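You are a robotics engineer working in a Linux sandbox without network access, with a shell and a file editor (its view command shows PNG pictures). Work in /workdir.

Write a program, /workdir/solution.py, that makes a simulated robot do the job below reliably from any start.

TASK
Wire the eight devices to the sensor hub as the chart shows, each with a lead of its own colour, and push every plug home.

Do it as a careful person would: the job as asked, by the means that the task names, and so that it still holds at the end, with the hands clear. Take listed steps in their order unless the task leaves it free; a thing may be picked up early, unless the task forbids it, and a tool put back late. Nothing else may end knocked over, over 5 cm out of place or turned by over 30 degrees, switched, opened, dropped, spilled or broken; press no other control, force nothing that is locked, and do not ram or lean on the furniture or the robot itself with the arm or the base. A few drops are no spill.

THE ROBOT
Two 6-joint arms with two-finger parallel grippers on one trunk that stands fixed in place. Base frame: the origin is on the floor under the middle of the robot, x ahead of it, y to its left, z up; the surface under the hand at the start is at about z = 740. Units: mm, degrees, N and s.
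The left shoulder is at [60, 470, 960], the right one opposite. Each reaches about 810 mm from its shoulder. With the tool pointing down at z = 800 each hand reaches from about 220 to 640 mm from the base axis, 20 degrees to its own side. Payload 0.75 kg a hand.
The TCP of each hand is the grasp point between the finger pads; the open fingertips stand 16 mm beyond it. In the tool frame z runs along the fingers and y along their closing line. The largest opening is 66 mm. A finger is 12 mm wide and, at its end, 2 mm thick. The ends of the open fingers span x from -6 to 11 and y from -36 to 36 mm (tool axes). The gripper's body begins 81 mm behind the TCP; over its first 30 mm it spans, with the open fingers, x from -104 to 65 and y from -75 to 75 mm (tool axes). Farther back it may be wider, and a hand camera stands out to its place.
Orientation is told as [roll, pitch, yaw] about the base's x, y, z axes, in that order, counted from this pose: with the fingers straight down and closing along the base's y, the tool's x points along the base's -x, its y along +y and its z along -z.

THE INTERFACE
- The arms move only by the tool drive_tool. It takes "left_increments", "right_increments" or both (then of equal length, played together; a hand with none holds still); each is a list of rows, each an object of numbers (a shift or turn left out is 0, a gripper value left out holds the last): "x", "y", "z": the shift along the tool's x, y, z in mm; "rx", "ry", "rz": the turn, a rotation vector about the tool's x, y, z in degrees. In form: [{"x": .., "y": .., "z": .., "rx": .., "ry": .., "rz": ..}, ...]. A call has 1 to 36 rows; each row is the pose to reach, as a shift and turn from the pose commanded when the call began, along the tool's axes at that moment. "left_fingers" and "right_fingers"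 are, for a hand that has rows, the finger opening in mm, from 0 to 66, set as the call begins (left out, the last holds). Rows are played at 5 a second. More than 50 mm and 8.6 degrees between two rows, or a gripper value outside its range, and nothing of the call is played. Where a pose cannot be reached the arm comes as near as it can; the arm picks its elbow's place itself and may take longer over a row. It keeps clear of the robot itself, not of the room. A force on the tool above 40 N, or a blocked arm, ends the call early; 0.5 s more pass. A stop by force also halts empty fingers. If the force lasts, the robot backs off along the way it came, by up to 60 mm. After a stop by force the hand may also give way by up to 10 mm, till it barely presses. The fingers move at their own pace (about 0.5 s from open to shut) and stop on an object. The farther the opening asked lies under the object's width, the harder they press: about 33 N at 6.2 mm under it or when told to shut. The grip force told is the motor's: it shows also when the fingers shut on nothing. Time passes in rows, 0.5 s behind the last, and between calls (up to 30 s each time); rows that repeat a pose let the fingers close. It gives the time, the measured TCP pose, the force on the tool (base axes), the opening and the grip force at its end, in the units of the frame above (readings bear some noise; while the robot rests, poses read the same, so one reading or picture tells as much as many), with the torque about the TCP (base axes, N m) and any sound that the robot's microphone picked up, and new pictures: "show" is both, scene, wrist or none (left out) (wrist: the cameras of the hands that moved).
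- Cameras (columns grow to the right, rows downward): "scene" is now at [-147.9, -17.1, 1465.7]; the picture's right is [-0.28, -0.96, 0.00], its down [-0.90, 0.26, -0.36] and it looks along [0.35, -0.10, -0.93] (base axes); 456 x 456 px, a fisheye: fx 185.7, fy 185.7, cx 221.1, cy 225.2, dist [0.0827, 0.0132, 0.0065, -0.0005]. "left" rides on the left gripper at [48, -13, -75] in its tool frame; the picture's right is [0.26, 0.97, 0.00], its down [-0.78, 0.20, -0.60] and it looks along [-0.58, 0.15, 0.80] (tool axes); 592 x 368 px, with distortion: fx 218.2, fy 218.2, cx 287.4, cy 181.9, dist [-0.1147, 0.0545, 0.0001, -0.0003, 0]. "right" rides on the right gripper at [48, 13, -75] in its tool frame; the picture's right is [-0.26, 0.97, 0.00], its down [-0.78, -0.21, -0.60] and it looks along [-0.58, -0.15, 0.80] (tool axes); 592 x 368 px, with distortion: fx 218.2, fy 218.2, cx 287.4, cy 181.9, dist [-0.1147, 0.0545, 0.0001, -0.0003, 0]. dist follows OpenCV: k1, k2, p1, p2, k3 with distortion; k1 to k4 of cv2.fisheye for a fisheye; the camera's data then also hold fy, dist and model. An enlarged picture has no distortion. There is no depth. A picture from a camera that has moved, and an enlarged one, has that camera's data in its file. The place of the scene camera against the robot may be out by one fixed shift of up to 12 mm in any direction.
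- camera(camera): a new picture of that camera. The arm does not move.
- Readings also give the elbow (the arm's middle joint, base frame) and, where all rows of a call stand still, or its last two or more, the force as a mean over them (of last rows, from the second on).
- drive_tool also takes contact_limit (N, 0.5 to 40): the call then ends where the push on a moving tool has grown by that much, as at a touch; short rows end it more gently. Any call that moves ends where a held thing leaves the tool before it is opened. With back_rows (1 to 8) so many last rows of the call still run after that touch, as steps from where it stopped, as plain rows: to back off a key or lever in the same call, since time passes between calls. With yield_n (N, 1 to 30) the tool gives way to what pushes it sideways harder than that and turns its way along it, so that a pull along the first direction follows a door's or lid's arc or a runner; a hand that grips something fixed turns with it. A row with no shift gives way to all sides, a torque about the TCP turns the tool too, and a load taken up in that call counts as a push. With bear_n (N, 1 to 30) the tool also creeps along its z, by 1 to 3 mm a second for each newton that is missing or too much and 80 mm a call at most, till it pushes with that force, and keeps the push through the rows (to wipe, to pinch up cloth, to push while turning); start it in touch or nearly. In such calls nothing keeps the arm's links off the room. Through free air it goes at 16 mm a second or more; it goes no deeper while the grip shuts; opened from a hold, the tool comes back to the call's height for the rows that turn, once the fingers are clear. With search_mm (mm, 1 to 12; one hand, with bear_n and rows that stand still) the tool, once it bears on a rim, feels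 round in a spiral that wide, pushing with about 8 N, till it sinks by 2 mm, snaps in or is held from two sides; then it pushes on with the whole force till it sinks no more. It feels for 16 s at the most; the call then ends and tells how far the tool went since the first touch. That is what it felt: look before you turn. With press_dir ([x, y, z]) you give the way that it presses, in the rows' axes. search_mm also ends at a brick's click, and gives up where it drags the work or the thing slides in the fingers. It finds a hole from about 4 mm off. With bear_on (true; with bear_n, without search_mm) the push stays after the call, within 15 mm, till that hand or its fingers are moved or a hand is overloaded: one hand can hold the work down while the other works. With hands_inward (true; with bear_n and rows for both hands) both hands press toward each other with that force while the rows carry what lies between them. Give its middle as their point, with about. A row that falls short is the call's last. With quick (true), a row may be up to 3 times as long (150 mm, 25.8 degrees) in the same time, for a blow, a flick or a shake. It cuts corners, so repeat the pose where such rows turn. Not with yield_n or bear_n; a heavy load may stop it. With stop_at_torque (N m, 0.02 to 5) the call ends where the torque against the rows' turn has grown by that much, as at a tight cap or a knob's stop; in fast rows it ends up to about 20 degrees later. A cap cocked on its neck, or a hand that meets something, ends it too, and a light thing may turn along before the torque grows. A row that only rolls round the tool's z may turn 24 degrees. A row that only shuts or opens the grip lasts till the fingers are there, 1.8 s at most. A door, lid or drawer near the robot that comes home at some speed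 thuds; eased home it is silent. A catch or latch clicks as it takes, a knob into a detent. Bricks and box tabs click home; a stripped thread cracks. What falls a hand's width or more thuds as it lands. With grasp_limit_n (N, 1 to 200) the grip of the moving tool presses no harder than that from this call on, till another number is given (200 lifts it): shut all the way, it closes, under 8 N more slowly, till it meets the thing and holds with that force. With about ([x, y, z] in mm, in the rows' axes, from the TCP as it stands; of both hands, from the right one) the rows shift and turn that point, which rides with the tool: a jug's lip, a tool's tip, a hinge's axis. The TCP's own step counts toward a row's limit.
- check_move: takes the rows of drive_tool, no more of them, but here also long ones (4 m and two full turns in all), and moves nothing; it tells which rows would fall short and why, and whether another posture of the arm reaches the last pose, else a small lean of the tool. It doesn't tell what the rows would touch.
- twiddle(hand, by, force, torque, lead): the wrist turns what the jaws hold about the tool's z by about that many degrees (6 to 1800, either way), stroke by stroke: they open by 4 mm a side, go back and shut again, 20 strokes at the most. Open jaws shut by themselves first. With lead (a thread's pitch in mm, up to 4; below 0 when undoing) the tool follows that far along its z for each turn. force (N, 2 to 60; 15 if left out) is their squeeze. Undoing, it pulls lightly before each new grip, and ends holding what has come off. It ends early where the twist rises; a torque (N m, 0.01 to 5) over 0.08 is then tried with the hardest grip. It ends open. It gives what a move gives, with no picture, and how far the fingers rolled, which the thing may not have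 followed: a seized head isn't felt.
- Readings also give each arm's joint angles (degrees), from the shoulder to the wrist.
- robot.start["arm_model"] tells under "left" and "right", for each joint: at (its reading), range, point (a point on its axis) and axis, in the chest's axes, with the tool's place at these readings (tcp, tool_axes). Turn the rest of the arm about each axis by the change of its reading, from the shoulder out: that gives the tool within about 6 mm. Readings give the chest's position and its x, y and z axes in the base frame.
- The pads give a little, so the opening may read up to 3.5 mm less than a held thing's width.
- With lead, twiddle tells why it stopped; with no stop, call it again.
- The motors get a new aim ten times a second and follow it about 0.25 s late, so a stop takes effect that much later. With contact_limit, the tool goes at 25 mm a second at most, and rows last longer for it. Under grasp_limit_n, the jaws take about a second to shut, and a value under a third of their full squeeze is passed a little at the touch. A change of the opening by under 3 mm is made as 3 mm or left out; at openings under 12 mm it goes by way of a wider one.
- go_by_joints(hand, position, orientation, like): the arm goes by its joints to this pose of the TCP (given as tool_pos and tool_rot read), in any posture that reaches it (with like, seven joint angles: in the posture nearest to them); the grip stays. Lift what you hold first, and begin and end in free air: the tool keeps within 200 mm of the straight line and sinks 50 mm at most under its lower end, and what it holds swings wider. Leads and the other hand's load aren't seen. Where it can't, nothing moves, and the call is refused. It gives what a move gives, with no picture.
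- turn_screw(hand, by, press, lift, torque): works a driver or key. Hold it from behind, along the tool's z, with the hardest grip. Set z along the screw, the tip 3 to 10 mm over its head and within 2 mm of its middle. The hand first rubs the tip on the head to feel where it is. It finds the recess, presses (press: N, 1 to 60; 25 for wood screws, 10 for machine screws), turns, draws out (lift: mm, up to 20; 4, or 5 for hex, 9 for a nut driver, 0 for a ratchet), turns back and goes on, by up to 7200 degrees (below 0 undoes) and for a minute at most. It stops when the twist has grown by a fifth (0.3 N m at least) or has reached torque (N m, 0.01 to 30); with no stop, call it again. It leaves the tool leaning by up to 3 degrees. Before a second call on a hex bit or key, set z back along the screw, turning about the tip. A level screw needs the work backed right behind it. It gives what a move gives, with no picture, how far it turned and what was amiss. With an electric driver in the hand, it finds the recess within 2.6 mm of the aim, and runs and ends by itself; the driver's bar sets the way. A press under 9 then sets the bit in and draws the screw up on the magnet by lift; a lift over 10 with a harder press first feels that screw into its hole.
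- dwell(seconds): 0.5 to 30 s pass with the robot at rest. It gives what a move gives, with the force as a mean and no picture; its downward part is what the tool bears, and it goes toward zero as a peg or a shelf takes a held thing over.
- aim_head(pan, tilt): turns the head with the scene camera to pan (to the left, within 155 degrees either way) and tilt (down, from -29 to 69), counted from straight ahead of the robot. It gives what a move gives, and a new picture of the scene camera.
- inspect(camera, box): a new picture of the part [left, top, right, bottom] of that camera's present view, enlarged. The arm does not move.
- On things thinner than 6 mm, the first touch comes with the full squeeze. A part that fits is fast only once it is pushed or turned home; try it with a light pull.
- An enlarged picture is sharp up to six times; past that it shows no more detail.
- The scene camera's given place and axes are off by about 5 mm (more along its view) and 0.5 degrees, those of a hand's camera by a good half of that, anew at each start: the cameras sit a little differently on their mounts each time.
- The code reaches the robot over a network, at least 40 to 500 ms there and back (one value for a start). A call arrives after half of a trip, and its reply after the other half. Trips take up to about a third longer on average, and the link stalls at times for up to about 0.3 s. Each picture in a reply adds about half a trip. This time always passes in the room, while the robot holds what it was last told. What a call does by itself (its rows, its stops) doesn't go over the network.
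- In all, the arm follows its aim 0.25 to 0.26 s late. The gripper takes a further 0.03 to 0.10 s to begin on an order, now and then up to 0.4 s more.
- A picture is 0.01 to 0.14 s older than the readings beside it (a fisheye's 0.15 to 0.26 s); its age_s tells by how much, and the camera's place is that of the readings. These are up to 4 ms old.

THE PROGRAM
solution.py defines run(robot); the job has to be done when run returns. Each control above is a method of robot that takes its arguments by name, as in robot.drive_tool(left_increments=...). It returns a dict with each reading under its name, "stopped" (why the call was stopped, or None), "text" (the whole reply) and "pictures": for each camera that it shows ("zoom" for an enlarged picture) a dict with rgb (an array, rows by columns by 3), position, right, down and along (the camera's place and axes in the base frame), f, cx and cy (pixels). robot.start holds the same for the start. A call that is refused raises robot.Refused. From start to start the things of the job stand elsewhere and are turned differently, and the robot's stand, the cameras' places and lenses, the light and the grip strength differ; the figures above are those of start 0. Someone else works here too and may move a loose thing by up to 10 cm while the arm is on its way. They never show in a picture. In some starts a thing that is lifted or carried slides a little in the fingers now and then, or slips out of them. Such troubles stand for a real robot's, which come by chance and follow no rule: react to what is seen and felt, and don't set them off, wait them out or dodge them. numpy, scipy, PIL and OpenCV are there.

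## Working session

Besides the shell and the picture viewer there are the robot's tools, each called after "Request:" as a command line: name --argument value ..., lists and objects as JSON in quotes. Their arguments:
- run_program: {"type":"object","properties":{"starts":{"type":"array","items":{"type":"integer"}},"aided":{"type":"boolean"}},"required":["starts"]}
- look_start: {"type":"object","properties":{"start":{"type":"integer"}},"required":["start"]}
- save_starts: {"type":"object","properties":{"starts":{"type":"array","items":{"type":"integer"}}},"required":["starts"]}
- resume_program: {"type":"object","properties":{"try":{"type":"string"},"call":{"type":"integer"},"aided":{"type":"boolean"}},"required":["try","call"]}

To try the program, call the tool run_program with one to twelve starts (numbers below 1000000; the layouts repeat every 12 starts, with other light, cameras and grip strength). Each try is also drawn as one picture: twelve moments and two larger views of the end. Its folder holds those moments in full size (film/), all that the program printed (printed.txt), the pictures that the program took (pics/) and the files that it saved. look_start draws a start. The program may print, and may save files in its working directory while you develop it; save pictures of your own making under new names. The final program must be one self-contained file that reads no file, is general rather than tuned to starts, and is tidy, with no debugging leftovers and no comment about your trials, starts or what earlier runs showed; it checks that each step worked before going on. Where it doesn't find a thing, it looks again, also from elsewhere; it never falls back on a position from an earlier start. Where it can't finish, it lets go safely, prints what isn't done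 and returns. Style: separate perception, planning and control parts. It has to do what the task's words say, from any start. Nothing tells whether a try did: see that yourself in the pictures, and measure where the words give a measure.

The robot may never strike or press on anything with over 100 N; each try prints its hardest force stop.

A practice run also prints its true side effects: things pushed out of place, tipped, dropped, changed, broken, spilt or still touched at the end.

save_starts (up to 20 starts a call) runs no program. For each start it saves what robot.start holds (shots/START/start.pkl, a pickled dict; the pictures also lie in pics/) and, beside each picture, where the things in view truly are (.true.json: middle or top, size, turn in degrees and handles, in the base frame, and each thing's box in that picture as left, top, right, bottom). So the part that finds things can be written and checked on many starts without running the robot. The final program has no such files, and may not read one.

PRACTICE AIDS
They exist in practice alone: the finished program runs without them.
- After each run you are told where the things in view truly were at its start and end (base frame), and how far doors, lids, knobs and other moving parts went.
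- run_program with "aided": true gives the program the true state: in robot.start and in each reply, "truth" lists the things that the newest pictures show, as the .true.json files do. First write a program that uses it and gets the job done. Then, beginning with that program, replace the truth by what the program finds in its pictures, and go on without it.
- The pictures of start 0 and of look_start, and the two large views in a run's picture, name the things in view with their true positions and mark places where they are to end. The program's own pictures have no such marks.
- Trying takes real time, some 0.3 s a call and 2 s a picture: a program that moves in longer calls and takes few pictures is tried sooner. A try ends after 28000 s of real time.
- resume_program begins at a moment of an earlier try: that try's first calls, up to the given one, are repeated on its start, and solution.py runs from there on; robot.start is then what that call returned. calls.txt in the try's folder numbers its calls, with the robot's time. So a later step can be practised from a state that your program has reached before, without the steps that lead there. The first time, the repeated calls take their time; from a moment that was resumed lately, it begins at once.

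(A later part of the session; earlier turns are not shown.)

```bash
cd /workdir && cat src/25_leads.py src/28_close.py
```

```text
# ======================================================================================
# Perception: the leads on the table
# ======================================================================================

@dataclass(eq=False)
class Plug:
    """A plug's middle and the unit vector towards its tip."""
    centre: np.ndarray
    axis: np.ndarray
    score: float = 1.0
    socket: float = None

    @classmethod
    def seated(cls, y):
        return cls(socket_point(y) + (SEAT_DEPTH - PLUG_HALF) * X, X, socket=y)

    @property
    def heading(self):
        return float(heading_of(self.axis))

    @property
    def frame(self):
        """Its place and heading as a pose on the table."""
        return pose(self.centre * (1, 1, 0), turn(self.heading * Z))

    def at(self, along):
        return self.centre + np.multiply.outer(along, self.axis)

    def moved(self, frame):
        return Plug(apply(frame, self.centre), frame[:3, :3] @ self.axis, self.score)


@dataclass(eq=False)
class Lead:
    """Two plugs, the cable's course between them if known, and how far they may have moved since they were seen."""
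    colour: str
    plugs: list
    link: Link = None
    cable: np.ndarray = None
    roam: float = 8.0
    failures: int = 0

    def loose(self):
        return [plug for plug in self.plugs if plug.socket is None]

    def seated(self):
        return [plug for plug in self.plugs if plug.socket is not None]

    def course(self, plug):
        """The cable's course from this plug on, as far as it is known."""
        if self.cable is None:
            return plug.at(-PLUG_HALF - Trail.STRIDE * np.arange(1, 8))
        first, last = np.linalg.norm(self.cable[[0, -1]] - plug.at(-PLUG_HALF), axis=1)
        return self.cable if first < last else self.cable[::-1]


def plug_radius(along):
    return np.interp(along, *PLUG_OUTLINE.T, left=CABLE_RADIUS, right=0.0)


class TableMap:
    """The table in front of the rack as seen from above."""
    STEP = 1.5
    RIDGE_ANGLES = 18
    HIDDEN_BEFORE_X = -318.0

    def __init__(self, views):
        self.grid = Grid.level(-165, 0, 195, 530, self.STEP, PLUG_RADIUS)
        fine = Grid(self.grid.point(-0.25, -0.25), self.grid.down / 2, self.grid.right / 2, 2 * np.array(self.grid.shape))
        image, seen = mosaic(views, fine)
        self.image = cv2.resize(image, self.grid.shape[::-1], interpolation=cv2.INTER_AREA)
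        self.seen = seen[::2, ::2] & (self.grid.points()[..., 0] > self.HIDDEN_BEFORE_X)
        self.views, self.eye = views, views[0].eye
        self.light = np.log(self.image.max(2) + 12.0).astype(np.float32)
        self.light[~seen[::2, ::2]] = np.median(self.light[self.seen])
        layers = self._layers()
        self.things = self._things(layers)
        self.ridges = self._ridges(layers)
        self.plugs = self._plugs()
        self.empty_sockets = {point[1] for view in views for point, _ in find_holes(view, 2)}

    def _kernel_axes(self, heading, size):
        x, y = -np.mgrid[-size:size + 1, -size:size + 1] * self.STEP
        cos, sin = direction(heading)[:2]
        return x * cos + y * sin, y * cos - x * sin

    def _layers(self):
        """For each colour, how much each place stands out from the table in it (0 to 1)."""
        table = cv2.morphologyEx(cv2.medianBlur(self.light, 5), cv2.MORPH_OPEN, np.ones((17, 17), np.uint8))
        table = cv2.blur(table, (17, 17))
        yellow = np.clip((yellowness(self.image) - 0.2) / 0.3, 0, 1)
        return {'yellow': yellow, 'grey': np.clip((self.light - table - 0.08) / 0.3, 0, 1) * (1 - yellow)}

    def _things(self, layers):
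        """The points of the map, short of the rail, at which something other than the table shows."""
        points = self.grid.points()
        labels, _ = ndimage.label((sum(layers.values()) > 0.7) & self.seen & (points[..., 0] < -14), np.ones((3, 3)))
        return points[(labels > 0) & (np.bincount(labels.ravel())[labels] > 8)]

    def _ridges(self, layers):
        """For each colour and direction, how much each place looks like a piece of cable (0 to 1)."""
        ridges = {colour: [] for colour in layers}
        for heading in np.arange(self.RIDGE_ANGLES) * 180 / self.RIDGE_ANGLES:
            along, across = self._kernel_axes(heading, 7)
            middle, *sides = (np.exp(-(along / 5.5) ** 2 - ((across - t) / 1.2) ** 2) for t in (0, -4.5, 4.5))
            for colour, layer in layers.items():
                core, left, right = (cv2.filter2D(layer, -1, k / k.sum()) for k in (middle, *sides))
                ridges[colour].append(core - 0.45 * np.minimum(left, right) - 0.25 * np.maximum(left, right))
        return {colour: np.clip(np.array(stack) / 0.75, 0, 1) for colour, stack in ridges.items()}

    def _plugs(self):
        """Whatever looks like a loose plug, by colour. A doubtful one is listed both ways round."""
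        light = self.light - self.light.mean()
        headings, scores = np.arange(0, 360, 10), []
        for heading in headings:
            along, across = self._kernel_axes(heading, 29)
            inside = np.clip((plug_radius(along) - np.abs(across)) / self.STEP + 0.5, 0, 1) * (along < PLUG_HALF)
            weight = (np.abs(across) < 13) * (np.abs(along + 3) < 37) * np.where((along > 6.5) & (inside > 0), 0.6, 1.0)
            shape = inside - (inside * weight).sum() / weight.sum()
            spread = cv2.filter2D(light ** 2, -1, weight) - cv2.filter2D(light, -1, weight) ** 2 / weight.sum()
            norm = np.sqrt((shape ** 2 * weight).sum() * (np.maximum(spread, 0) + weight.sum() * 0.05 ** 2))
            scores.append(cv2.filter2D(light, -1, shape * weight) / norm)
        scores = np.array(scores)
        tops = (scores == ndimage.maximum_filter(scores, (7, 11, 11), mode=('wrap', 'nearest', 'nearest'))) & (scores > 0.45)
        found = {colour: [] for colour in self.ridges}
        for k, i, j in sorted(zip(*np.nonzero(tops)), key=lambda index: -scores[index]):
            before, top, after = scores[[k - 1, k, (k + 1) % len(headings)], i, j]
            heading = headings[k] + 5 * (after - before) / (2 * top - before - after + 1e-9)
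            plug = Plug(self.grid.point(i, j), direction(heading), float(top))
            body = self.cells(plug.at(np.arange(-14, 5, 2.0)))
            if plug.at(np.array([-20, 20]))[:, 0].max() < -5 and self.seen[body].all():
                fan = heading + np.arange(-24, 25, 6)
                tails = plug.at(-PLUG_HALF) - np.multiply.outer([6, 12, 18, 24], direction(fan))
                names = [colour_name(colour) for colour in self.image[body]]
                for colour in found:
                    if names.count(colour) >= 3:
                        doubt = 0.35 * self.lack_of_cable(colour, tails, fan).min(1).mean() + 0.1 * (names.count(colour) < 5)
                        found[colour].append(replace(plug, score=plug.score - doubt))
        return {colour: sorted((plug for plug in plugs if plug.score > 0.45), key=lambda plug: -plug.score)[:14]
                for colour, plugs in found.items()}

    def cells(self, points):
        return tuple(np.clip(np.round(v).astype(int), 0, n - 1) for v, n in zip(self.grid.pixel(points), self.grid.shape))

    def lack_of_cable(self, colour, points, headings):
        """0 where a cable of this colour runs through the point along the heading, 1 where none does."""
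        cells = self.cells(points)
        layer = np.round(np.asarray(headings) * self.RIDGE_ANGLES / 180).astype(int) % self.RIDGE_ANGLES
        return np.where(self.seen[cells], (1 - self.ridges[colour][(layer, *cells)]) ** 2, 0.2)

    def holds_plug(self, socket):
        return socket not in self.empty_sockets and protrusion(self.views, socket) < SEAT_DEPTH

    def protrusions(self, sockets):
        """For each of these sockets, how much farther than usual its plug stands out."""
        seen = [protrusion(self.views, y) for y in sockets]
        return np.array(seen) - np.median(seen + [0.0, 0.0])

    def _shade(self, course, k):
        """The least brightness along the middle of a cable about one point of its course."""
        index, steps = np.arange(len(course)) - k, np.linspace(-4, 4, 41)
        curve = np.polyfit(index[np.abs(index) < 8], course[np.abs(index) < 8], 2)
        offsets = np.array([a + b * steps / 4 for a, b in itertools.product(np.linspace(-2, 2, 9), repeat=2)])
        points = np.vander(steps, 3) @ curve + offsets[..., None] * np.cross(unit(curve[1]), Z)
        lines = np.log(max((colours.max(2) * inside for colours, inside in (view.sample(points) for view in self.views)), key=np.sum) + 10.0)
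        return np.sort(lines[lines.mean(1).argmax()])[:8].mean()

    def upper_plug(self, lead):
        """The plug whose end of the cable lies on top where the cable crosses itself, or None.

        The lower strand is shaded where it passes under.
        """
        course = lead.course(lead.plugs[0])
        nearness = np.triu(5 - np.linalg.norm(course[:, None] - course, axis=2), 15)
        if nearness.max() <= 0:
            return None
        return lead.plugs[np.argmax([self._shade(course, k) for k in np.unravel_index(nearness.argmax(), nearness.shape)])]

    def at_height(self, points, z=PLUG_RADIUS):
        """Slides points along their lines of sight to a height; by default to where they show on the map."""
        sight = points - self.eye
        return self.eye + sight * ((z - self.eye[2]) / sight[..., 2])[..., None]


class Trail:
    """The likely courses of a cable from a plug to about its middle, found by a beam search."""
    STRIDE, WIDTH, LEEWAY = 4.0, 400, 10
    BENDS = np.array([0, -4, 4, -9, 9, -16, 16, -26, 26.0])

    def __init__(self, table, plug, colour):
        start, behind = table.at_height(plug.at(np.array([-PLUG_HALF, -PLUG_HALF - 5])))
        heading = heading_of(behind - start)
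        places = start + np.outer([0, -1.5, 1.5, -3, 3], direction(heading + 90))
        headings, turning, costs = np.full(5, heading), np.zeros(5), np.zeros(5)
        self.half = int((CABLE_LENGTH / 2 + (0 if plug.socket is None else 30)) / self.STRIDE)
        self.history, ends, self.end_index = [], [], []
        for count in range(self.half + self.LEEWAY):
            parents = np.repeat(np.arange(len(places)), len(self.BENDS))
            bends = np.tile(self.BENDS, len(places))
            headings = headings[parents] + bends
            places = places[parents] + self.STRIDE * direction(headings)
            costs = (costs[parents] + table.lack_of_cable(colour, places, headings)
                     + (bends / 35) ** 2 + ((bends - turning[parents]) / 30) ** 2)
            order = np.argsort(costs)
            cells = np.round(places[:, :2] / 3) @ (1e5, 1e2) + np.round(headings % 360 / 12)
            keep = order[np.sort(np.unique(cells[order], return_index=True)[1])[:self.WIDTH]]
            places, headings, turning, costs = places[keep], headings[keep], bends[keep], costs[keep]
            self.history.append((places, parents[keep]))
            surplus = np.full(len(keep), (count + 1 - self.half) * self.STRIDE / 14)
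            state = np.c_[places[:, :2] / 3, direction(headings)[:, :2] * 4, np.sqrt(costs), surplus]
            if count + 1 == self.half:
                self.middle = state
            if count + self.LEEWAY >= self.half:
                ends.append(state)
                self.end_index += [(count, k) for k in range(len(keep))]
        self.ends = cKDTree(np.vstack(ends))

    def _course(self, count, index):
        course = []
        for places, parents in self.history[count::-1]:
            course.append(places[index])
            index = parents[index]
        return np.array(course[::-1])

    def join(self, other):
        """Cost and course of the best cable from this plug to the other's."""
        gaps, partners = other.ends.query(self.middle * (1, 1, -1, -1, 0, 0), distance_upper_bound=8.0)
        costs = gaps ** 2 + self.middle[:, 4] ** 2
        best = costs.argmin()
        if not np.isfinite(costs[best]):
            return np.inf, None
        return costs[best], np.vstack([self._course(self.half - 1, best), other._course(*other.end_index[partners[best]])[::-1]])


def overlapping(first, second):
    along = np.linspace(-14, 14, 8)
    return np.linalg.norm(first.at(along)[:, None] - second.at(along), axis=2).min() < 7


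def count_near(points, point):
    return sum(np.linalg.norm((other - point)[:2]) < 8 for other in points)


def cheapest_disjoint(choices, clash):
    """One (cost, plugs, ...) from each list such that no two plugs clash and the sum of costs is least."""
    partial = [(0.0, (), ())]
    for options in choices:
        partial = sorted(((cost + option[0], used + option[1], chosen + (option,))
                          for cost, used, chosen in partial for option in options
                          if not any((a, b) in clash for a in used for b in option[1])),
                         key=lambda entry: entry[0])[:300]
    return partial[0][2] if partial else ()


class LeadFinder:
    """Tells which plugs on a map of the table belong to which lead of one colour."""
    WORST_CABLE, UNSEEN = 30.0, 15.0

    def __init__(self, table, colour, phantoms=()):
        """Phantoms are places at which a close look found no plug."""
        self.table, self.colour = table, colour
        self.plugs = [replace(plug, score=plug.score - 0.08 * count_near(phantoms, plug.centre)) for plug in table.plugs[colour]]
        self.plugs = [plug for plug in self.plugs if plug.score > 0.45]
        self.trails = {plug: Trail(table, plug, colour) for plug in self.plugs}
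        self.clash = {(a, b) for a in self.plugs for b in self.plugs if overlapping(a, b)}
        self.cables = {}

    def _cable(self, first, second):
        if (first, second) not in self.cables:
            if first not in self.trails:
                self.trails[first] = Trail(self.table, first, self.colour)
            cost, course = self.trails[first].join(self.trails[second])
            self.cables[first, second] = (cost, course) if cost < self.WORST_CABLE else (self.WORST_CABLE, None)
        return self.cables[first, second]

    def _pairs(self):
        return [pair for pair in itertools.combinations(self.plugs, 2) if pair not in self.clash]

    @staticmethod
    def _doubt(plug):
        return 35 * max(0.82 - plug.score, 0)

    def discover(self, count):
        """So many leads, of which nothing is known yet; the two plugs of an unused lead lie close."""
        options = []
        for pair in self._pairs():
            cost, course = self._cable(*pair)
            apart = np.linalg.norm(pair[0].centre - pair[1].centre)
            if course is not None:
                options.append((cost + sum(map(self._doubt, pair)) + min(apart, 200) / 30, pair, course))
        chosen = cheapest_disjoint([options] * count, self.clash)
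        return [Lead(self.colour, list(pair), cable=course) for _, pair, course in chosen]

    def _options(self, lead):
        def moved(old, new):
            shift = np.linalg.norm(new.centre - old.centre) + 25 * np.linalg.norm(new.axis - old.axis)
            return self._doubt(new) + 5 * math.log1p(shift / lead.roam)

        options, loose = [], lead.loose()
        if len(loose) == 2:
            for pair in self._pairs():
                cost, course = self._cable(*pair)
                for order in (pair, pair[::-1]):
                    options.append((cost + sum(map(moved, loose, order)), order, order, course))
            for plug, k in itertools.product(self.plugs, (0, 1)):
                order = (plug, None) if k == 0 else (None, plug)
                options.append((self.WORST_CABLE + moved(loose[k], plug) + self.UNSEEN, (plug,), order, None))
        else:
            for plug in self.plugs:
                cost, course = self._cable(lead.seated()[0], plug)
                options.append((cost + moved(loose[0], plug), (plug,), (plug,), course))
        options = sorted(options, key=lambda option: option[0])[:25]
        return options + [(self.WORST_CABLE + self.UNSEEN * len(loose), (), (None,) * len(loose), None)]

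    def update(self, leads):
        """Gives known leads the plugs that fit the cables' courses and their last places best."""
        chosen = cheapest_disjoint([self._options(lead) for lead in leads], self.clash)
        for lead, (_, _, found, course) in zip(leads, chosen):
            for old, new in zip(lead.loose(), found):
                old.score = 0.0 if new is None else new.score
                if new is not None:
                    old.centre, old.axis = new.centre, new.axis
            lead.cable = course
            if None not in found:
                lead.roam = Lead.roam


class Clutter:
    """Where cables and other plugs are around a plug that is to be taken.

    What the loose plugs and their cables do not account for hangs from the sockets, at a
    height that one picture does not tell; so it counts at each height that it may have.
    A loose plug counts by its axis alone, as it rolls away from a finger on its flank.
    """

    def __init__(self, table, leads, target):
        def near(points, reach):
            gaps, nearest = cKDTree(points).query(table.things)
            return gaps < np.broadcast_to(reach, len(points))[nearest]

        along = np.arange(-PLUG_HALF, PLUG_HALF, 1.5)
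        on_plug, on_cable, own = np.zeros((3, len(table.things)), bool)
        axes = []
        for lead in leads:
            for plug in (plug for plug in lead.loose() if plug.score):
                on_plug |= near(plug.at(along), plug_radius(along) + 4)
                on_cable |= near(lead.course(plug)[:56], 5.5)
                if plug is target:
                    own = near(lead.course(plug)[:46], 5.5)
                else:
                    axes.append(plug.at(along))
        hanging = table.things[~on_plug & ~on_cable]
        hanging = hanging[cKDTree(hanging).query_ball_point(hanging, 5.0, return_length=True) > 9]
        lowest, highest = np.interp(hanging[:, 0], (-150, -30), (3, 34)), np.interp(hanging[:, 0], (-260, -90), (16, 46))
        hanging = np.vstack([table.at_height(hanging, z) for z in np.linspace(lowest, highest, 3)])
        self.points = np.vstack([hanging, table.things[on_cable & ~on_plug & ~own], *axes])
        self.weights = np.where(np.arange(len(self.points)) < len(hanging), 1.0, 0.5)
        self.plan = cKDTree(self.points[:, :2])
        self.seated = [plug for lead in leads for plug in lead.seated()]
        bodies = [plug.at(np.arange(-PLUG_HALF, PLUG_HALF, 4)) + across * Y for plug in self.seated for across in (-5, 5)]
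        self.roof = cKDTree(np.vstack([hanging, *bodies])[:, :2])

    def around(self, point, reach):
        """The points within reach of a place, and how bad it is to catch each."""
        near = self.plan.query_ball_point(point[:2], reach)
        return self.points[near], self.weights[near]

    def clearance(self, points):
        return self.plan.query(points[..., :2])[0]

    def covers(self, points):
        """Whether a seated plug or a hanging cable is above each of these points."""
        return self.roof.query(points[..., :2])[0] < 9


# ======================================================================================
# Perception: a plug or a socket at close range
# ======================================================================================

def bilinear(image, pixels):
    pixels = np.asarray(pixels, np.float32)
    values = cv2.remap(image, pixels.reshape(len(pixels), -1, 2), None, cv2.INTER_LINEAR)
    return values.reshape(pixels.shape[:-1] + image.shape[2:])


class Edges:
    """How strong an edge runs across a given direction anywhere in a picture, from 0 to 1."""

    def __init__(self, view, blur):
        image = cv2.GaussianBlur(np.log(view.rgb + np.float32(10)), (0, 0), blur)
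        dv, du = (blur * slope for slope in np.gradient(image, axis=(0, 1)))
        self.tensor = np.dstack([(du * du).mean(2), 2 * (du * dv).mean(2), (dv * dv).mean(2)])

    def across(self, pixels, normals):
        """For pixels of shape (points, trials, 2) and one normal for each point."""
        weights = np.c_[normals[:, 0] ** 2, normals.prod(1), normals[:, 1] ** 2]
        slope = np.sqrt(np.maximum((bilinear(self.tensor, pixels) * weights[:, None]).sum(-1), 0))
        return slope / (slope + 0.04)


class PlugContour:
    """The rims and flanks that a plug shows to a camera above and behind it."""
    RIMS = ((27.6, 4.5), (17.3, 7.5), (6.4, 7.3), (-16.4, 4.9), (-27.5, 3.0))
    FLANKS = ((22.5, 26.5), (8.0, 16.0), (-13.0, 5.0), (-26.5, -21.0))

    @classmethod
    def curves(cls, plug, eye):
        offset = eye - plug.centre
        offset = offset - plug.axis * (offset @ plug.axis)
        up = unit(offset)
        side = np.cross(plug.axis, up)

        def surface(along, radius, angle):
            return plug.at(along) + np.reshape(radius, (-1, 1)) * (np.outer(np.cos(angle), up) + np.outer(np.sin(angle), side))

        curves = [surface(along, radius, np.linspace(-1.15, 1.15, 16)) for along, radius in cls.RIMS]
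        for ends, sign in itertools.product(cls.FLANKS, (-1, 1)):
            along = np.linspace(*ends, 8)
            radius = plug_radius(along)
            curves.append(surface(along, radius, sign * np.arccos(radius / np.linalg.norm(offset))))
        return curves

    @classmethod
    def project(cls, plug, view):
        """Pixels along the contour and the normals there."""
        curves = [view.project(curve) for curve in cls.curves(plug, view.eye)]
        tangents = unit(np.vstack([np.gradient(curve, axis=0) for curve in curves]))
        return np.vstack(curves), tangents[:, ::-1] * (1, -1)


def nearest_edges(edges, pixels, normals, reach):
    """The offset of the best edge along each normal, and its strength."""
    offsets = np.linspace(-reach, reach, 41)
    strength = edges.across(pixels[:, None] + offsets[:, None] * normals[:, None], normals)
    tops = np.pad((strength[:, 1:-1] >= strength[:, :-2]) & (strength[:, 1:-1] > strength[:, 2:]), ((0, 0), (1, 1)))
    best = (strength * tops * np.exp(-(offsets / reach) ** 2)).argmax(1)
    index = np.arange(len(pixels))
    return offsets[best], (strength * tops)[index, best]


def fit_plug(view, guess, up, spread):
    """Fits a plug's contour to an enlarged picture.

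    The spread tells how far the guess may be out: along the plug, sideways and in the
    direction up (mm), then in yaw and pitch (degrees). The score is the share of the
    contour that was found, less a little for straying from the guess.
    """
    side = unit(np.cross(up, guess.axis))
    frame = np.array([guess.axis, side, np.cross(guess.axis, side)])
    spread = np.array(spread, float)
    scale = view.focal[0] / np.linalg.norm(guess.centre - view.eye)

    def varied(values):
        return Plug(guess.centre + values[:3] @ frame, unit(np.r_[1, np.tan(np.radians(values[3:]))] @ frame))

    def settle(values):
        for window in (1.2, 0.8, 0.5, 0.35):
            pixels, normals = PlugContour.project(varied(values), view)
            offsets, strength = nearest_edges(fine, pixels, normals, window * scale)
            targets = pixels + offsets[:, None] * normals

            def errors(trial):
                return ((PlugContour.project(varied(trial), view)[0] - targets) * normals).sum(1) / scale

            slopes = np.array([errors(values + 0.1 * d) - errors(values) for d in np.eye(5)]).T / 0.1
            misses, step = errors(values), np.zeros(5)
            for _ in range(6):
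                weights = strength / (1 + ((misses + slopes @ step) / (0.3 * window)) ** 2) / 0.3 ** 2
                normal = slopes.T @ (slopes * weights[:, None]) + np.diag(spread ** -2)
                step = -np.linalg.solve(normal, slopes.T @ (weights * misses) + values / spread ** 2)
            values = values + step
        pixels, normals = PlugContour.project(varied(values), view)
        offsets, strength = nearest_edges(fine, pixels, normals, 0.5 * scale)
        share = np.mean(np.minimum(strength / 0.3, 1) * np.exp(-(offsets / (0.3 * scale)) ** 2))
        return replace(varied(values), score=float(share - 0.004 * ((values / spread) ** 2).sum()))

    coarse, fine = Edges(view, 0.35 * scale), Edges(view, max(0.11 * scale, 1.0))
    shifts = np.array(list(itertools.product(*(np.arange(-n, n + 1) / 2 for n in np.round(3.5 * spread[:2])))))
    starts = []
    for angles in itertools.product(*(np.arange(-2 * s // 3 + 1, 2 * s // 3 + 1) * 3.0 for s in spread[3:])):
        values = np.r_[0, 0, 0, angles]
        pixels, normals = PlugContour.project(varied(values), view)
        slopes = np.array([PlugContour.project(varied(values + d), view)[0] - pixels for d in np.eye(5)[:2]])
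        scores = coarse.across(pixels[:, None] + np.einsum('sk,kpc->psc', shifts, slopes), normals).mean(0)
        starts.append((scores.max(), np.r_[shifts[scores.argmax()], 0, angles]))
    starts.sort(key=lambda start: -start[0])
    return max((settle(values) for _, values in starts[:3]), key=lambda plug: plug.score)


def looks_like(view, plug, colour):
    """Whether a lying plug's body has this colour and is brighter than the table beside it."""
    body, *sides = (bilinear(view.rgb, view.project(plug.at(np.arange(-24.0, 4)) + offset))
                    for offset in (2 * Z, 13 * direction(plug.heading + 90), 13 * direction(plug.heading - 90)))
    names = [colour_name(sample) for sample in body]
    return names.count(colour) > len(names) / 3 and np.median(body.max(1)) > 1.15 * min(np.median(s.max(1)) for s in sides)


def find_hole(view, y, plug):
    """Sideways and upward offset of a socket's hole from where it is expected, or None.

    The held plug may hide a part of it.
    """
    step, reach = 0.15, 4.5
    size, shift = int((reach + HOLE_RADIUS) / step) + 2, int(reach / step)
    grid = Grid.upright(y, SOCKET_Z, size * step, size * step, step)
    points = grid.points()
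    image = cv2.GaussianBlur(np.log(view.sample(points)[0].max(2) + np.float32(10)), (0, 0), 1.3)
    sight = unit(points - view.eye)
    hidden = np.zeros(grid.shape, bool)
    for along in np.arange(5.0, PLUG_HALF - 1, 2.0):
        hidden |= np.linalg.norm(np.cross(sight, plug.at(along) - view.eye), axis=2) < plug_radius(along)
    slopes = np.array(np.gradient(image)) * ~hidden
    votes, angles = 0.0, np.radians(np.arange(0, 360, 6))
    for outward in np.c_[np.cos(angles), np.sin(angles)]:
        slope = np.tensordot(outward, slopes, 1)
        centre = size + outward[::-1] * HOLE_RADIUS / step
        votes += cv2.getRectSubPix((np.maximum(slope, 0) / (np.abs(slope) + 0.05)).astype(np.float32),
                                   (2 * shift + 1,) * 2, tuple(centre)) / len(angles)
    i, j, score = peak(votes)
    return (grid.point(i + size - shift, j + size - shift) - socket_point(y))[1:] if score > 0.18 else None
```

```bash
cd /workdir && cat src/30_plan.py
```

```text
# ======================================================================================
# Planning
# ======================================================================================

OPENING = 22.0
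HAND_POINTS = np.array([
    *((across * (6.5 + 0.33 * t), side * (OPENING / 2 + out * (2 + 0.3 * t)), 16 - t)
      for t in range(0, 71, 5) for across in (-1, -0.5, 0, 0.5, 1) for side in (-1, 1) for out in (0, 1)),
    *itertools.product((-35, 0, 35), np.linspace(-75, 75, 11), (-111, -96, -81)),
    *itertools.product(np.linspace(-104, 65, 25), (-21, 0, 21), (-111, -81))])


def backed(tool, distance):
    """The pose so far back along the fingers."""
    return shifted(tool, -distance * tool[:3, 2])


def lean_for(held):
    """How far the fingers lean when a held plug, given in the tool frame, is level."""
    return math.degrees(math.atan2(held.axis[2], -held.axis[0]))


def holding(held, tip, roll, pitch=0.0):
    """The tool's pose at which a held plug points into the rack with its tip at this point."""
    rotation = tool_rotation(0, lean_for(held) + pitch, roll)
    return pose(tip - rotation @ held.at(PLUG_HALF), rotation)


@dataclass
class Grip:
    """Which arm takes a plug, at which spot of the plug's frame, and how its fingers lean and roll.

    A plug that lies under something is drawn back so far before it is lifted.
    """
    arm: object
    spot: np.ndarray
    draw: float
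    lean: float
    roll: float
    socket_roll: float = 0.0
    hazard: float = 0.0
    cost: float = 0.0

    @property
    def overhang(self):
        """How far the plug's middle is from the fingers."""
        return np.linalg.norm(self.spot[:2, 3])

    def held(self):
        """Where a plug that is taken by its middle will sit in the tool frame."""
        lean = math.radians(self.lean)
        rotation = tool_rotation(0, self.lean)
        height = 16 * math.cos(lean) + 10 * math.sin(lean) + 0.24 * abs(self.roll) - PLUG_RADIUS
        return Plug(np.array([height * math.tan(lean) + 1.5, 0, -height]) @ rotation, X @ rotation)

    def on(self, plug):
        """The tool's pose for taking this plug from the table."""
        return plug.frame @ self.spot @ holding(self.held(), (PLUG_HALF, 0, PLUG_RADIUS), self.roll)

    def pull(self, plug):
        """The shift that draws this plug out."""
        return -self.draw * (plug.frame @ self.spot)[:3, 0]


@dataclass
class Step:
    """One action on a plug.

    With a socket: 'seat' a loose plug in it, 'push' a seated one further in, or 'reseat' it.
    With a place: 'lay' the plug there, or 'drag' its lead over the table towards it.
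    """
    action: str
    lead: Lead
    plug: Plug
    grip: Grip
    socket: float = None
    place: Plug = None


def strain(arm, tool, longest):
    """How awkward a pose is: a stretched arm is imprecise and a straight wrist is singular."""
    reach, bend, side, twist = arm.calibration.posture(tool)
    if reach > longest or bend < 7 or bend > 105 or (side < -1 and bend < 20) or abs(twist) > 160:
        return np.inf
    return (max(reach - longest + 50, 0) / 22) ** 2 + (max(17 - bend, 0) / 4) ** 2 + (max(-side, 0) / 3) ** 2


def hits_rack(tool, margin):
    """Whether the hand comes this near to the rack's face or to what stands on top of the devices."""
    x, y, z = apply(tool, HAND_POINTS).T
    at_device = np.abs(y[:, None] - DEVICE_Y).min(1) < 18 + margin
    return ((x > -margin) & (z < 100 + margin) | at_device & (x > 12 - margin) & (z < 155 + margin)).any()


def hazard(tool, clutter):
    """How likely open fingers at this pose are to catch a cable or to hit a plug or the rack."""
    if hits_rack(tool, 7):
        return np.inf
    hand = apply(tool, HAND_POINTS)
    along = np.linspace(-PLUG_HALF, PLUG_HALF - 1, 19)
    gap = min([(np.linalg.norm(hand[:, None] - plug.at(along), axis=2) - plug_radius(along)).min()
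               for plug in clutter.seated if np.linalg.norm(plug.centre - tool[:3, 3]) < 90], default=2)
    points, weights = clutter.around(tool[:3, 3], 50)
    x, y, z = apply(inverse(tool), points).T
    outside = np.maximum(np.abs(x) - 7 - 0.25 * (16 - z), np.abs(y) - OPENING / 2 - 3)
    caught = np.sort(np.clip(1 - outside / 5, 0, 1) * weights)[-4:].sum() / 4
    return np.inf if gap < -1 else 8 * caught + 3 * max(2 - gap, 0)


def assign_links(leads, links):
    """Gives each link the lead of its colour that lies in the same order from left to right."""
    for colour in {link.colour for link in links}:
        mine = sorted((lead for lead in leads if lead.colour == colour), key=lambda lead: sum(p.centre[1] for p in lead.plugs))
        for lead, link in zip(mine, sorted((link for link in links if link.colour == colour), key=lambda link: link.device)):
            lead.link = link


def looped(lead):
    """Whether the cable would form a loop if its two loose plugs were drawn apart as they lie."""
    if len(lead.loose()) < 2 or lead.cable is None:
        return False
    right, left = sorted(lead.plugs, key=lambda plug: plug.centre[1])
    headings = np.r_[180, heading_of(-right.axis), heading_of(np.diff(lead.course(right), axis=0)), left.heading, 0]
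    return wrap(np.diff(headings)).sum() > 0


def open_ends(lead):
    """(plug, socket) for each end of a lead that is still to be seated, such that the cable gets no loop."""
    taken = [plug.socket for plug in lead.seated()]
    sockets = sorted(y for y in (lead.link.device, lead.link.port) if y not in taken)
    return list(zip(sorted(lead.loose(), key=lambda plug: plug.centre[1], reverse=bool(looped(lead))), sockets))


def on_cable(course, k):
    """A point of a cable's course as a pose on the table, heading for the plug."""
    return pose((*course[k, :2], 0), turn(heading_of(course[k - 2] - course[k + 2]) * Z))


def handholds(lead, plug, clutter):
    """(spot, draw) for each place at which a plug can be taken, first its middle, last far along its cable."""
    course = lead.course(plug)
    line = np.vstack([plug.at(np.arange(PLUG_HALF, -PLUG_HALF, -Trail.STRIDE)), course])
    covered = Trail.STRIDE * np.flatnonzero(clutter.covers(line))
    spots = [(pose(along * X), PLUG_HALF - along) for along in (0, 11, -9, -22)]
    spots += [(inverse(plug.frame) @ on_cable(course, k), 2 * PLUG_HALF + Trail.STRIDE * k)
              for k in (3, 6, 10, 15, 20, 27) if k + 2 < len(course)]
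    return [(spot, max(covered[covered < from_tip] + 10, default=0.0)) for spot, from_tip in spots]


def intrusion(y, links):
    """How far a place lies inside the stretch that the cables of these links will hang over, or too near to it."""
    return np.max([0 * y] + [np.minimum(y - min(link.device, link.port), max(link.device, link.port) - y) + 28
                             for link in links], 0)


def in_way(lead, of):
    """Whether a loose plug of the lead lies where another lead's cable will hang."""
    return any(intrusion(plug.centre[1], [of.link]) for plug in lead.loose())


def cheapest(steps):
    return min(steps, key=lambda step: step.grip.cost, default=None)


class Planner:
    """Chooses the next step.

    A wired cable hangs over the table, where fingers that reach for a plug would catch it.
    So the inner devices are wired first, and before that the other leads are laid out in
    lanes beside them, uncrossed and well back from the rack.
    """
    PATIENCE, MOST_FAILURES = 4, 12
    MOST_TRIES = {'lay': 6, 'drag': 2, 'push': 2, 'reseat': 2}
    LANE_WIDTH, LANE_LEEWAY = 43.0, 15.0
    BIGHT_INDEX, BIGHT_X, REARMOST_X = 35, -280.0, -292.0
    NOT_HOME, COME_LOOSE = 1.7, 3.5
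    WIRING_LEANS = (16, 19, 22, 25, 28, 32, 36)

    def __init__(self, arms, leads):
        self.arms, self.leads = arms, leads
        self.setbacks, self.tries = [], Counter()

    def note(self, step):
        """Counts a step: those at a socket for that socket, the others for their lead."""
        self.tries[step.action, step.lead if step.socket is None else step.socket] += 1

    def _may(self, action, subject):
        return self.tries[action, subject] < self.MOST_TRIES[action]

    def queue(self):
        """The unfinished leads in the order in which they are to be wired."""
        def urgency(lead):
            return lead.failures // self.PATIENCE, len(lead.loose())

        queue = sorted((lead for lead in self.leads if lead.loose() and lead.failures < self.MOST_FAILURES),
                       key=lambda lead: (urgency(lead), abs(lead.link.device), abs(lead.link.device - lead.link.port)))
        for k in range(len(queue) - 1):
            first, second = queue[k:k + 2]
            if urgency(first) == urgency(second) and in_way(second, first) and not in_way(first, second):
                queue[k:k + 2] = second, first
        return queue

    def standing_out(self, table, limit):
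        """(lead, plug, distance) for each seated plug that stands out of its socket by more than the limit."""
        seated = [(lead, plug) for lead in self.leads for plug in lead.seated()]
        distances = table.protrusions([plug.socket for _, plug in seated])
        return [(*entry, distance) for entry, distance in zip(seated, distances) if distance > limit]

    def mending(self, table):
        """A step for a plug that is not home, or None. One that still holds is left till all are wired."""
        for lead, plug, distance in self.standing_out(table, self.COME_LOOSE if self.queue() else self.NOT_HOME):
            stuck = distance > self.COME_LOOSE and self.tries['push', plug.socket] > self.tries['reseat', plug.socket]
            action = 'reseat' if stuck else 'push'
            if self._may(action, plug.socket):
                grips = [Grip(arm, np.eye(4), 0.0, lean, 0.0) for arm in self.arms for lean in self.WIRING_LEANS]
                return cheapest(self._seatings(action, lead, plug, plug.socket, grips))
        return None

    def next_step(self, table):
        """What to do next for the first lead of the queue, or None if none of its plugs can be taken."""
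        queue = self.queue()
        lead = queue[0]
        for step in () if lead.seated() else self._layings_out(table, queue):
            if step and step.grip.hazard < 4:
                return step
        for plug, socket in sorted(open_ends(lead), key=lambda end: -abs(end[0].centre[1] - end[1])):
            step = plug.score and self._advance(lead, plug, socket, Clutter(table, self.leads, plug))
            if step:
                return step
        return None

    def _layings_out(self, table, queue):
        """Steps, or None in their place, that get the waiting leads ready; the most urgent first."""
        for side in (1, -1):
            for lead, lanes, links in self._lanes(queue, side):
                if lead.cable is not None:
                    if looped(lead) and self._may('lay', lead):
                        yield self._uncrossing(lead, table)
                    if self._may('drag', lead):
                        lane = np.mean([lanes.get(plug, plug.centre[1]) for plug in lead.plugs])
                        yield self._dragging(lead, table, lane, side, queue[:queue.index(lead)])
                for plug in reversed(lanes):
                    if plug.score and self._may('lay', lead):
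                        step = self._laying(lead, plug, lanes[plug], Clutter(table, self.leads, plug),
                                            lambda y: np.minimum(intrusion(y, links), 30) / 5)
                        yield step and side * (step.place.centre[1] - plug.centre[1]) > 9 and step

    def _lanes(self, queue, side):
        """(lead, lanes, links before it) for each waiting lead on one side, the outermost first.

        A plug gets a lane if it lies in the way of those links, or in the lane of a plug that does.
        """
        result, last, crowded = [], -np.inf, False
        waiting = [lead for lead in queue if side * lead.link.device > 0 and not lead.seated() and lead.failures < self.PATIENCE]
        for lead in sorted(waiting, key=lambda lead: abs(lead.link.device)):
            lanes, links = {}, [other.link for other in queue[:queue.index(lead)]]
            for plug, _ in sorted(open_ends(lead), key=lambda end: side * end[1]) if links else ():
                edge = max(side * y for link in links for y in (link.device, link.port))
                y, lane = side * plug.centre[1], max(edge, last) + self.LANE_WIDTH
                crowded = intrusion(plug.centre[1], links) > 0 or (crowded and y < lane - self.LANE_LEEWAY)
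                last = lane if crowded else max(last, min(y, lane + self.LANE_LEEWAY))
                if crowded:
                    lanes[plug] = side * lane
            result.insert(0, (lead, lanes, links))
        return result

    def _uncrossing(self, lead, table):
        """Lifts the plug of the upper strand over the other one; the lower would twist the two together."""
        plug = table.upper_plug(lead)
        if plug is None:
            return None
        other, = (other.centre[1] for other in lead.plugs if other is not plug)
        way = np.sign(other - plug.centre[1])
        return self._laying(lead, plug, other + way * self.LANE_WIDTH, Clutter(table, self.leads, plug),
                            lambda y: np.where(way * (y - other) < 18, np.inf, 0.0))

    def _dragging(self, lead, table, lane, side, earlier):
        """Drags a lead by its bight back from the rack, and out into its lane, if it needs either."""
        bight = lead.cable[[self.BIGHT_INDEX, -1 - self.BIGHT_INDEX]].mean(0)
        entangled = any(other.cable is not None and cKDTree(other.cable).query(lead.cable)[0].min() < 8 for other in earlier)
        back, out = max(bight[0] - self.BIGHT_X, 0), side * (lane - bight[1])
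        out *= bool(earlier) and out > (25 if entangled else 60)
        if back < 22 and not out:
            return None
        steps = []
        for plug in lead.plugs:
            course, clutter = lead.course(plug), Clutter(table, self.leads, plug)
            for k in (k for k in range(20, 41, 2) if course[k, 0] > self.REARMOST_X):
                spot = inverse(plug.frame) @ on_cable(course, k)
                goal = pose((max(course[k, 0] - back, self.REARMOST_X), course[k, 1] + side * out, 0)) @ inverse(spot)
                place = Plug(PLUG_RADIUS * Z, X).moved(goal)
                cost = abs(k - 36) / 4 + 1.5 * (side * course[k, 1] < side * course[-1 - k, 1])
                steps += [Step('drag', lead, plug, replace(grip, cost=grip.cost + cost + strain(grip.arm, grip.on(place), 586)), place=place)
                          for grip in self._grips(plug, spot, 0.0, (0, 10), clutter)]
        return cheapest(step for step in steps if np.isfinite(step.grip.cost))

    def _advance(self, lead, plug, socket, clutter):
        """Seats the plug, unless it is safer to fetch it out into the open first."""
        grips = self._grips(plug, *handholds(lead, plug, clutter)[0], self.WIRING_LEANS, clutter)
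        seating, allowed = cheapest(self._seatings('seat', lead, plug, socket, grips)), 2.0 + 0.3 * self.tries['lay', lead]
        if seating and seating.grip.hazard < allowed:
            return seating
        laying = self._laying(lead, plug, lead.link.device, clutter, np.zeros_like)
        return seating if seating and (not laying or seating.grip.hazard < laying.grip.hazard + allowed) else laying

    def _grips(self, plug, spot, draw, leans, clutter):
        """The ways in which a plug can be taken at a spot."""
        for arm, lean, roll in itertools.product(self.arms, leans, (0, -8, 8)):
            grip = Grip(arm, spot, draw, lean, roll)
            tool = grip.on(plug)
            drawn = [shifted(tool, share * grip.pull(plug) + 6 * Z) for share in (0.5, 1) if draw]
            grip.cost = max(strain(arm, at, 586) for at in [tool] + drawn) + (roll / 6) ** 2 + draw / 40
            if np.isfinite(grip.cost):
                grip.hazard = (hazard(tool, clutter) + sum(hazard(at, clutter) for at in drawn) / 4
                               + 2 * count_near(self.setbacks, (plug.frame @ spot)[:3, 3]))
                grip.cost += grip.hazard
            if np.isfinite(grip.cost):
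                yield grip

    @staticmethod
    def _seatings(action, lead, plug, socket, grips):
        """The ways in which a plug that is held with one of these grips can be pushed into a socket."""
        for grip, roll in itertools.product(grips, (0, 8, 16, 23, 29, 35)):
            tool = holding(grip.held(), socket_point(socket) + SEAT_DEPTH * X, -grip.arm.sign * roll)
            cost = grip.cost + strain(grip.arm, tool, 570) + (roll / 25) ** 2 + ((grip.lean - 24) / 8) ** 2
            if np.isfinite(cost) and not hits_rack(tool, 2):
                chosen = replace(grip, socket_roll=-grip.arm.sign * roll, cost=cost, hazard=max(grip.hazard, cost - 8))
                yield Step(action, lead, plug, chosen, socket=socket)

    def _laying(self, lead, plug, y, clutter, unwanted):
        """The best way to take a plug, if need be by its cable, and to lay it at a free place near a lane, or None."""
        grips = [replace(grip, cost=grip.cost + math.sqrt(grip.overhang) / 3 + ((grip.lean - 12) / 16) ** 2)
                 for spot, draw in handholds(lead, plug, clutter) for grip in self._grips(plug, spot, draw, (0, 10, 18, 26, 34), clutter)]
        places = self._places(lead, plug, y, clutter, unwanted)
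        steps = [Step('lay', lead, plug, replace(grip, cost=grip.cost + cost + strain(arm, grip.on(place), 586)), place=place)
                 for arm in self.arms for grip in sorted((g for g in grips if g.arm is arm), key=lambda g: g.cost)[:4]
                 for cost, place in places if not hits_rack(grip.on(place), 7)]
        return cheapest(step for step in steps if np.isfinite(step.grip.cost))

    @staticmethod
    def _places(lead, plug, y, clutter, unwanted):
        """(cost, place) for the freest places near a lane, the best of each strip of the table.

        A cable that is pushed together springs back, so a plug is laid no nearer to its bight than it was.
        """
        centres = np.moveaxis(np.mgrid[-270:-59:10, -480:481:4, PLUG_RADIUS:PLUG_RADIUS + 1], 0, -1).reshape(-1, 3)
        course = lead.course(plug)
        bight = course[45] if len(course) > 45 else plug.centre - 200 * direction(np.clip(plug.heading, -30, 30))
        axes = direction(np.clip(heading_of(centres - bight), -50, 50))
        gaps = clutter.clearance(centres + np.multiply.outer(np.arange(-28, 21, 8), axes)).min(0)
        slack = np.linalg.norm(plug.centre - bight) - np.linalg.norm(centres - bight, axis=1)
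        costs = ((np.maximum(26 - gaps, 0) / 3.5) ** 2 + np.abs(centres[:, 1] - y) / 10 + ((centres[:, 0] + 115) / 55) ** 2
                 + np.maximum(slack, 0) / 12 + 3 * (np.linalg.norm(centres - plug.centre, axis=1) < 15)
                 + unwanted(centres[:, 1]))
        for anchor in lead.seated():
            span = np.linalg.norm(centres - PLUG_HALF * axes - anchor.at(-PLUG_HALF), axis=1)
            costs[span > CABLE_LENGTH - 70] = np.inf
        order = np.argsort(costs)
        best = order[np.unique(centres[order, 1] // 64, return_index=True)[1]]
        return [(costs[k], Plug(centres[k], axes[k])) for k in best]


class HoleSearch:
    """Where a hole may lie, relative to where it seems to be, after tries that missed it."""

    def __init__(self):
        self.offsets = np.moveaxis(np.mgrid[-4:4.1:0.2, -4:4.1:0.2], 0, -1)
        self.belief = (1 + ((self.offsets / (1.3, 1.8)) ** 2).sum(-1)) ** -2

    def missed(self, offset):
        self.belief *= 1 - 0.85 * np.exp(-((self.offsets - offset) ** 2).sum(-1) ** 2)

    def best(self):
        chance = ndimage.gaussian_filter(self.belief, 3.5)
        return self.offsets[np.unravel_index(chance.argmax(), chance.shape)]
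```

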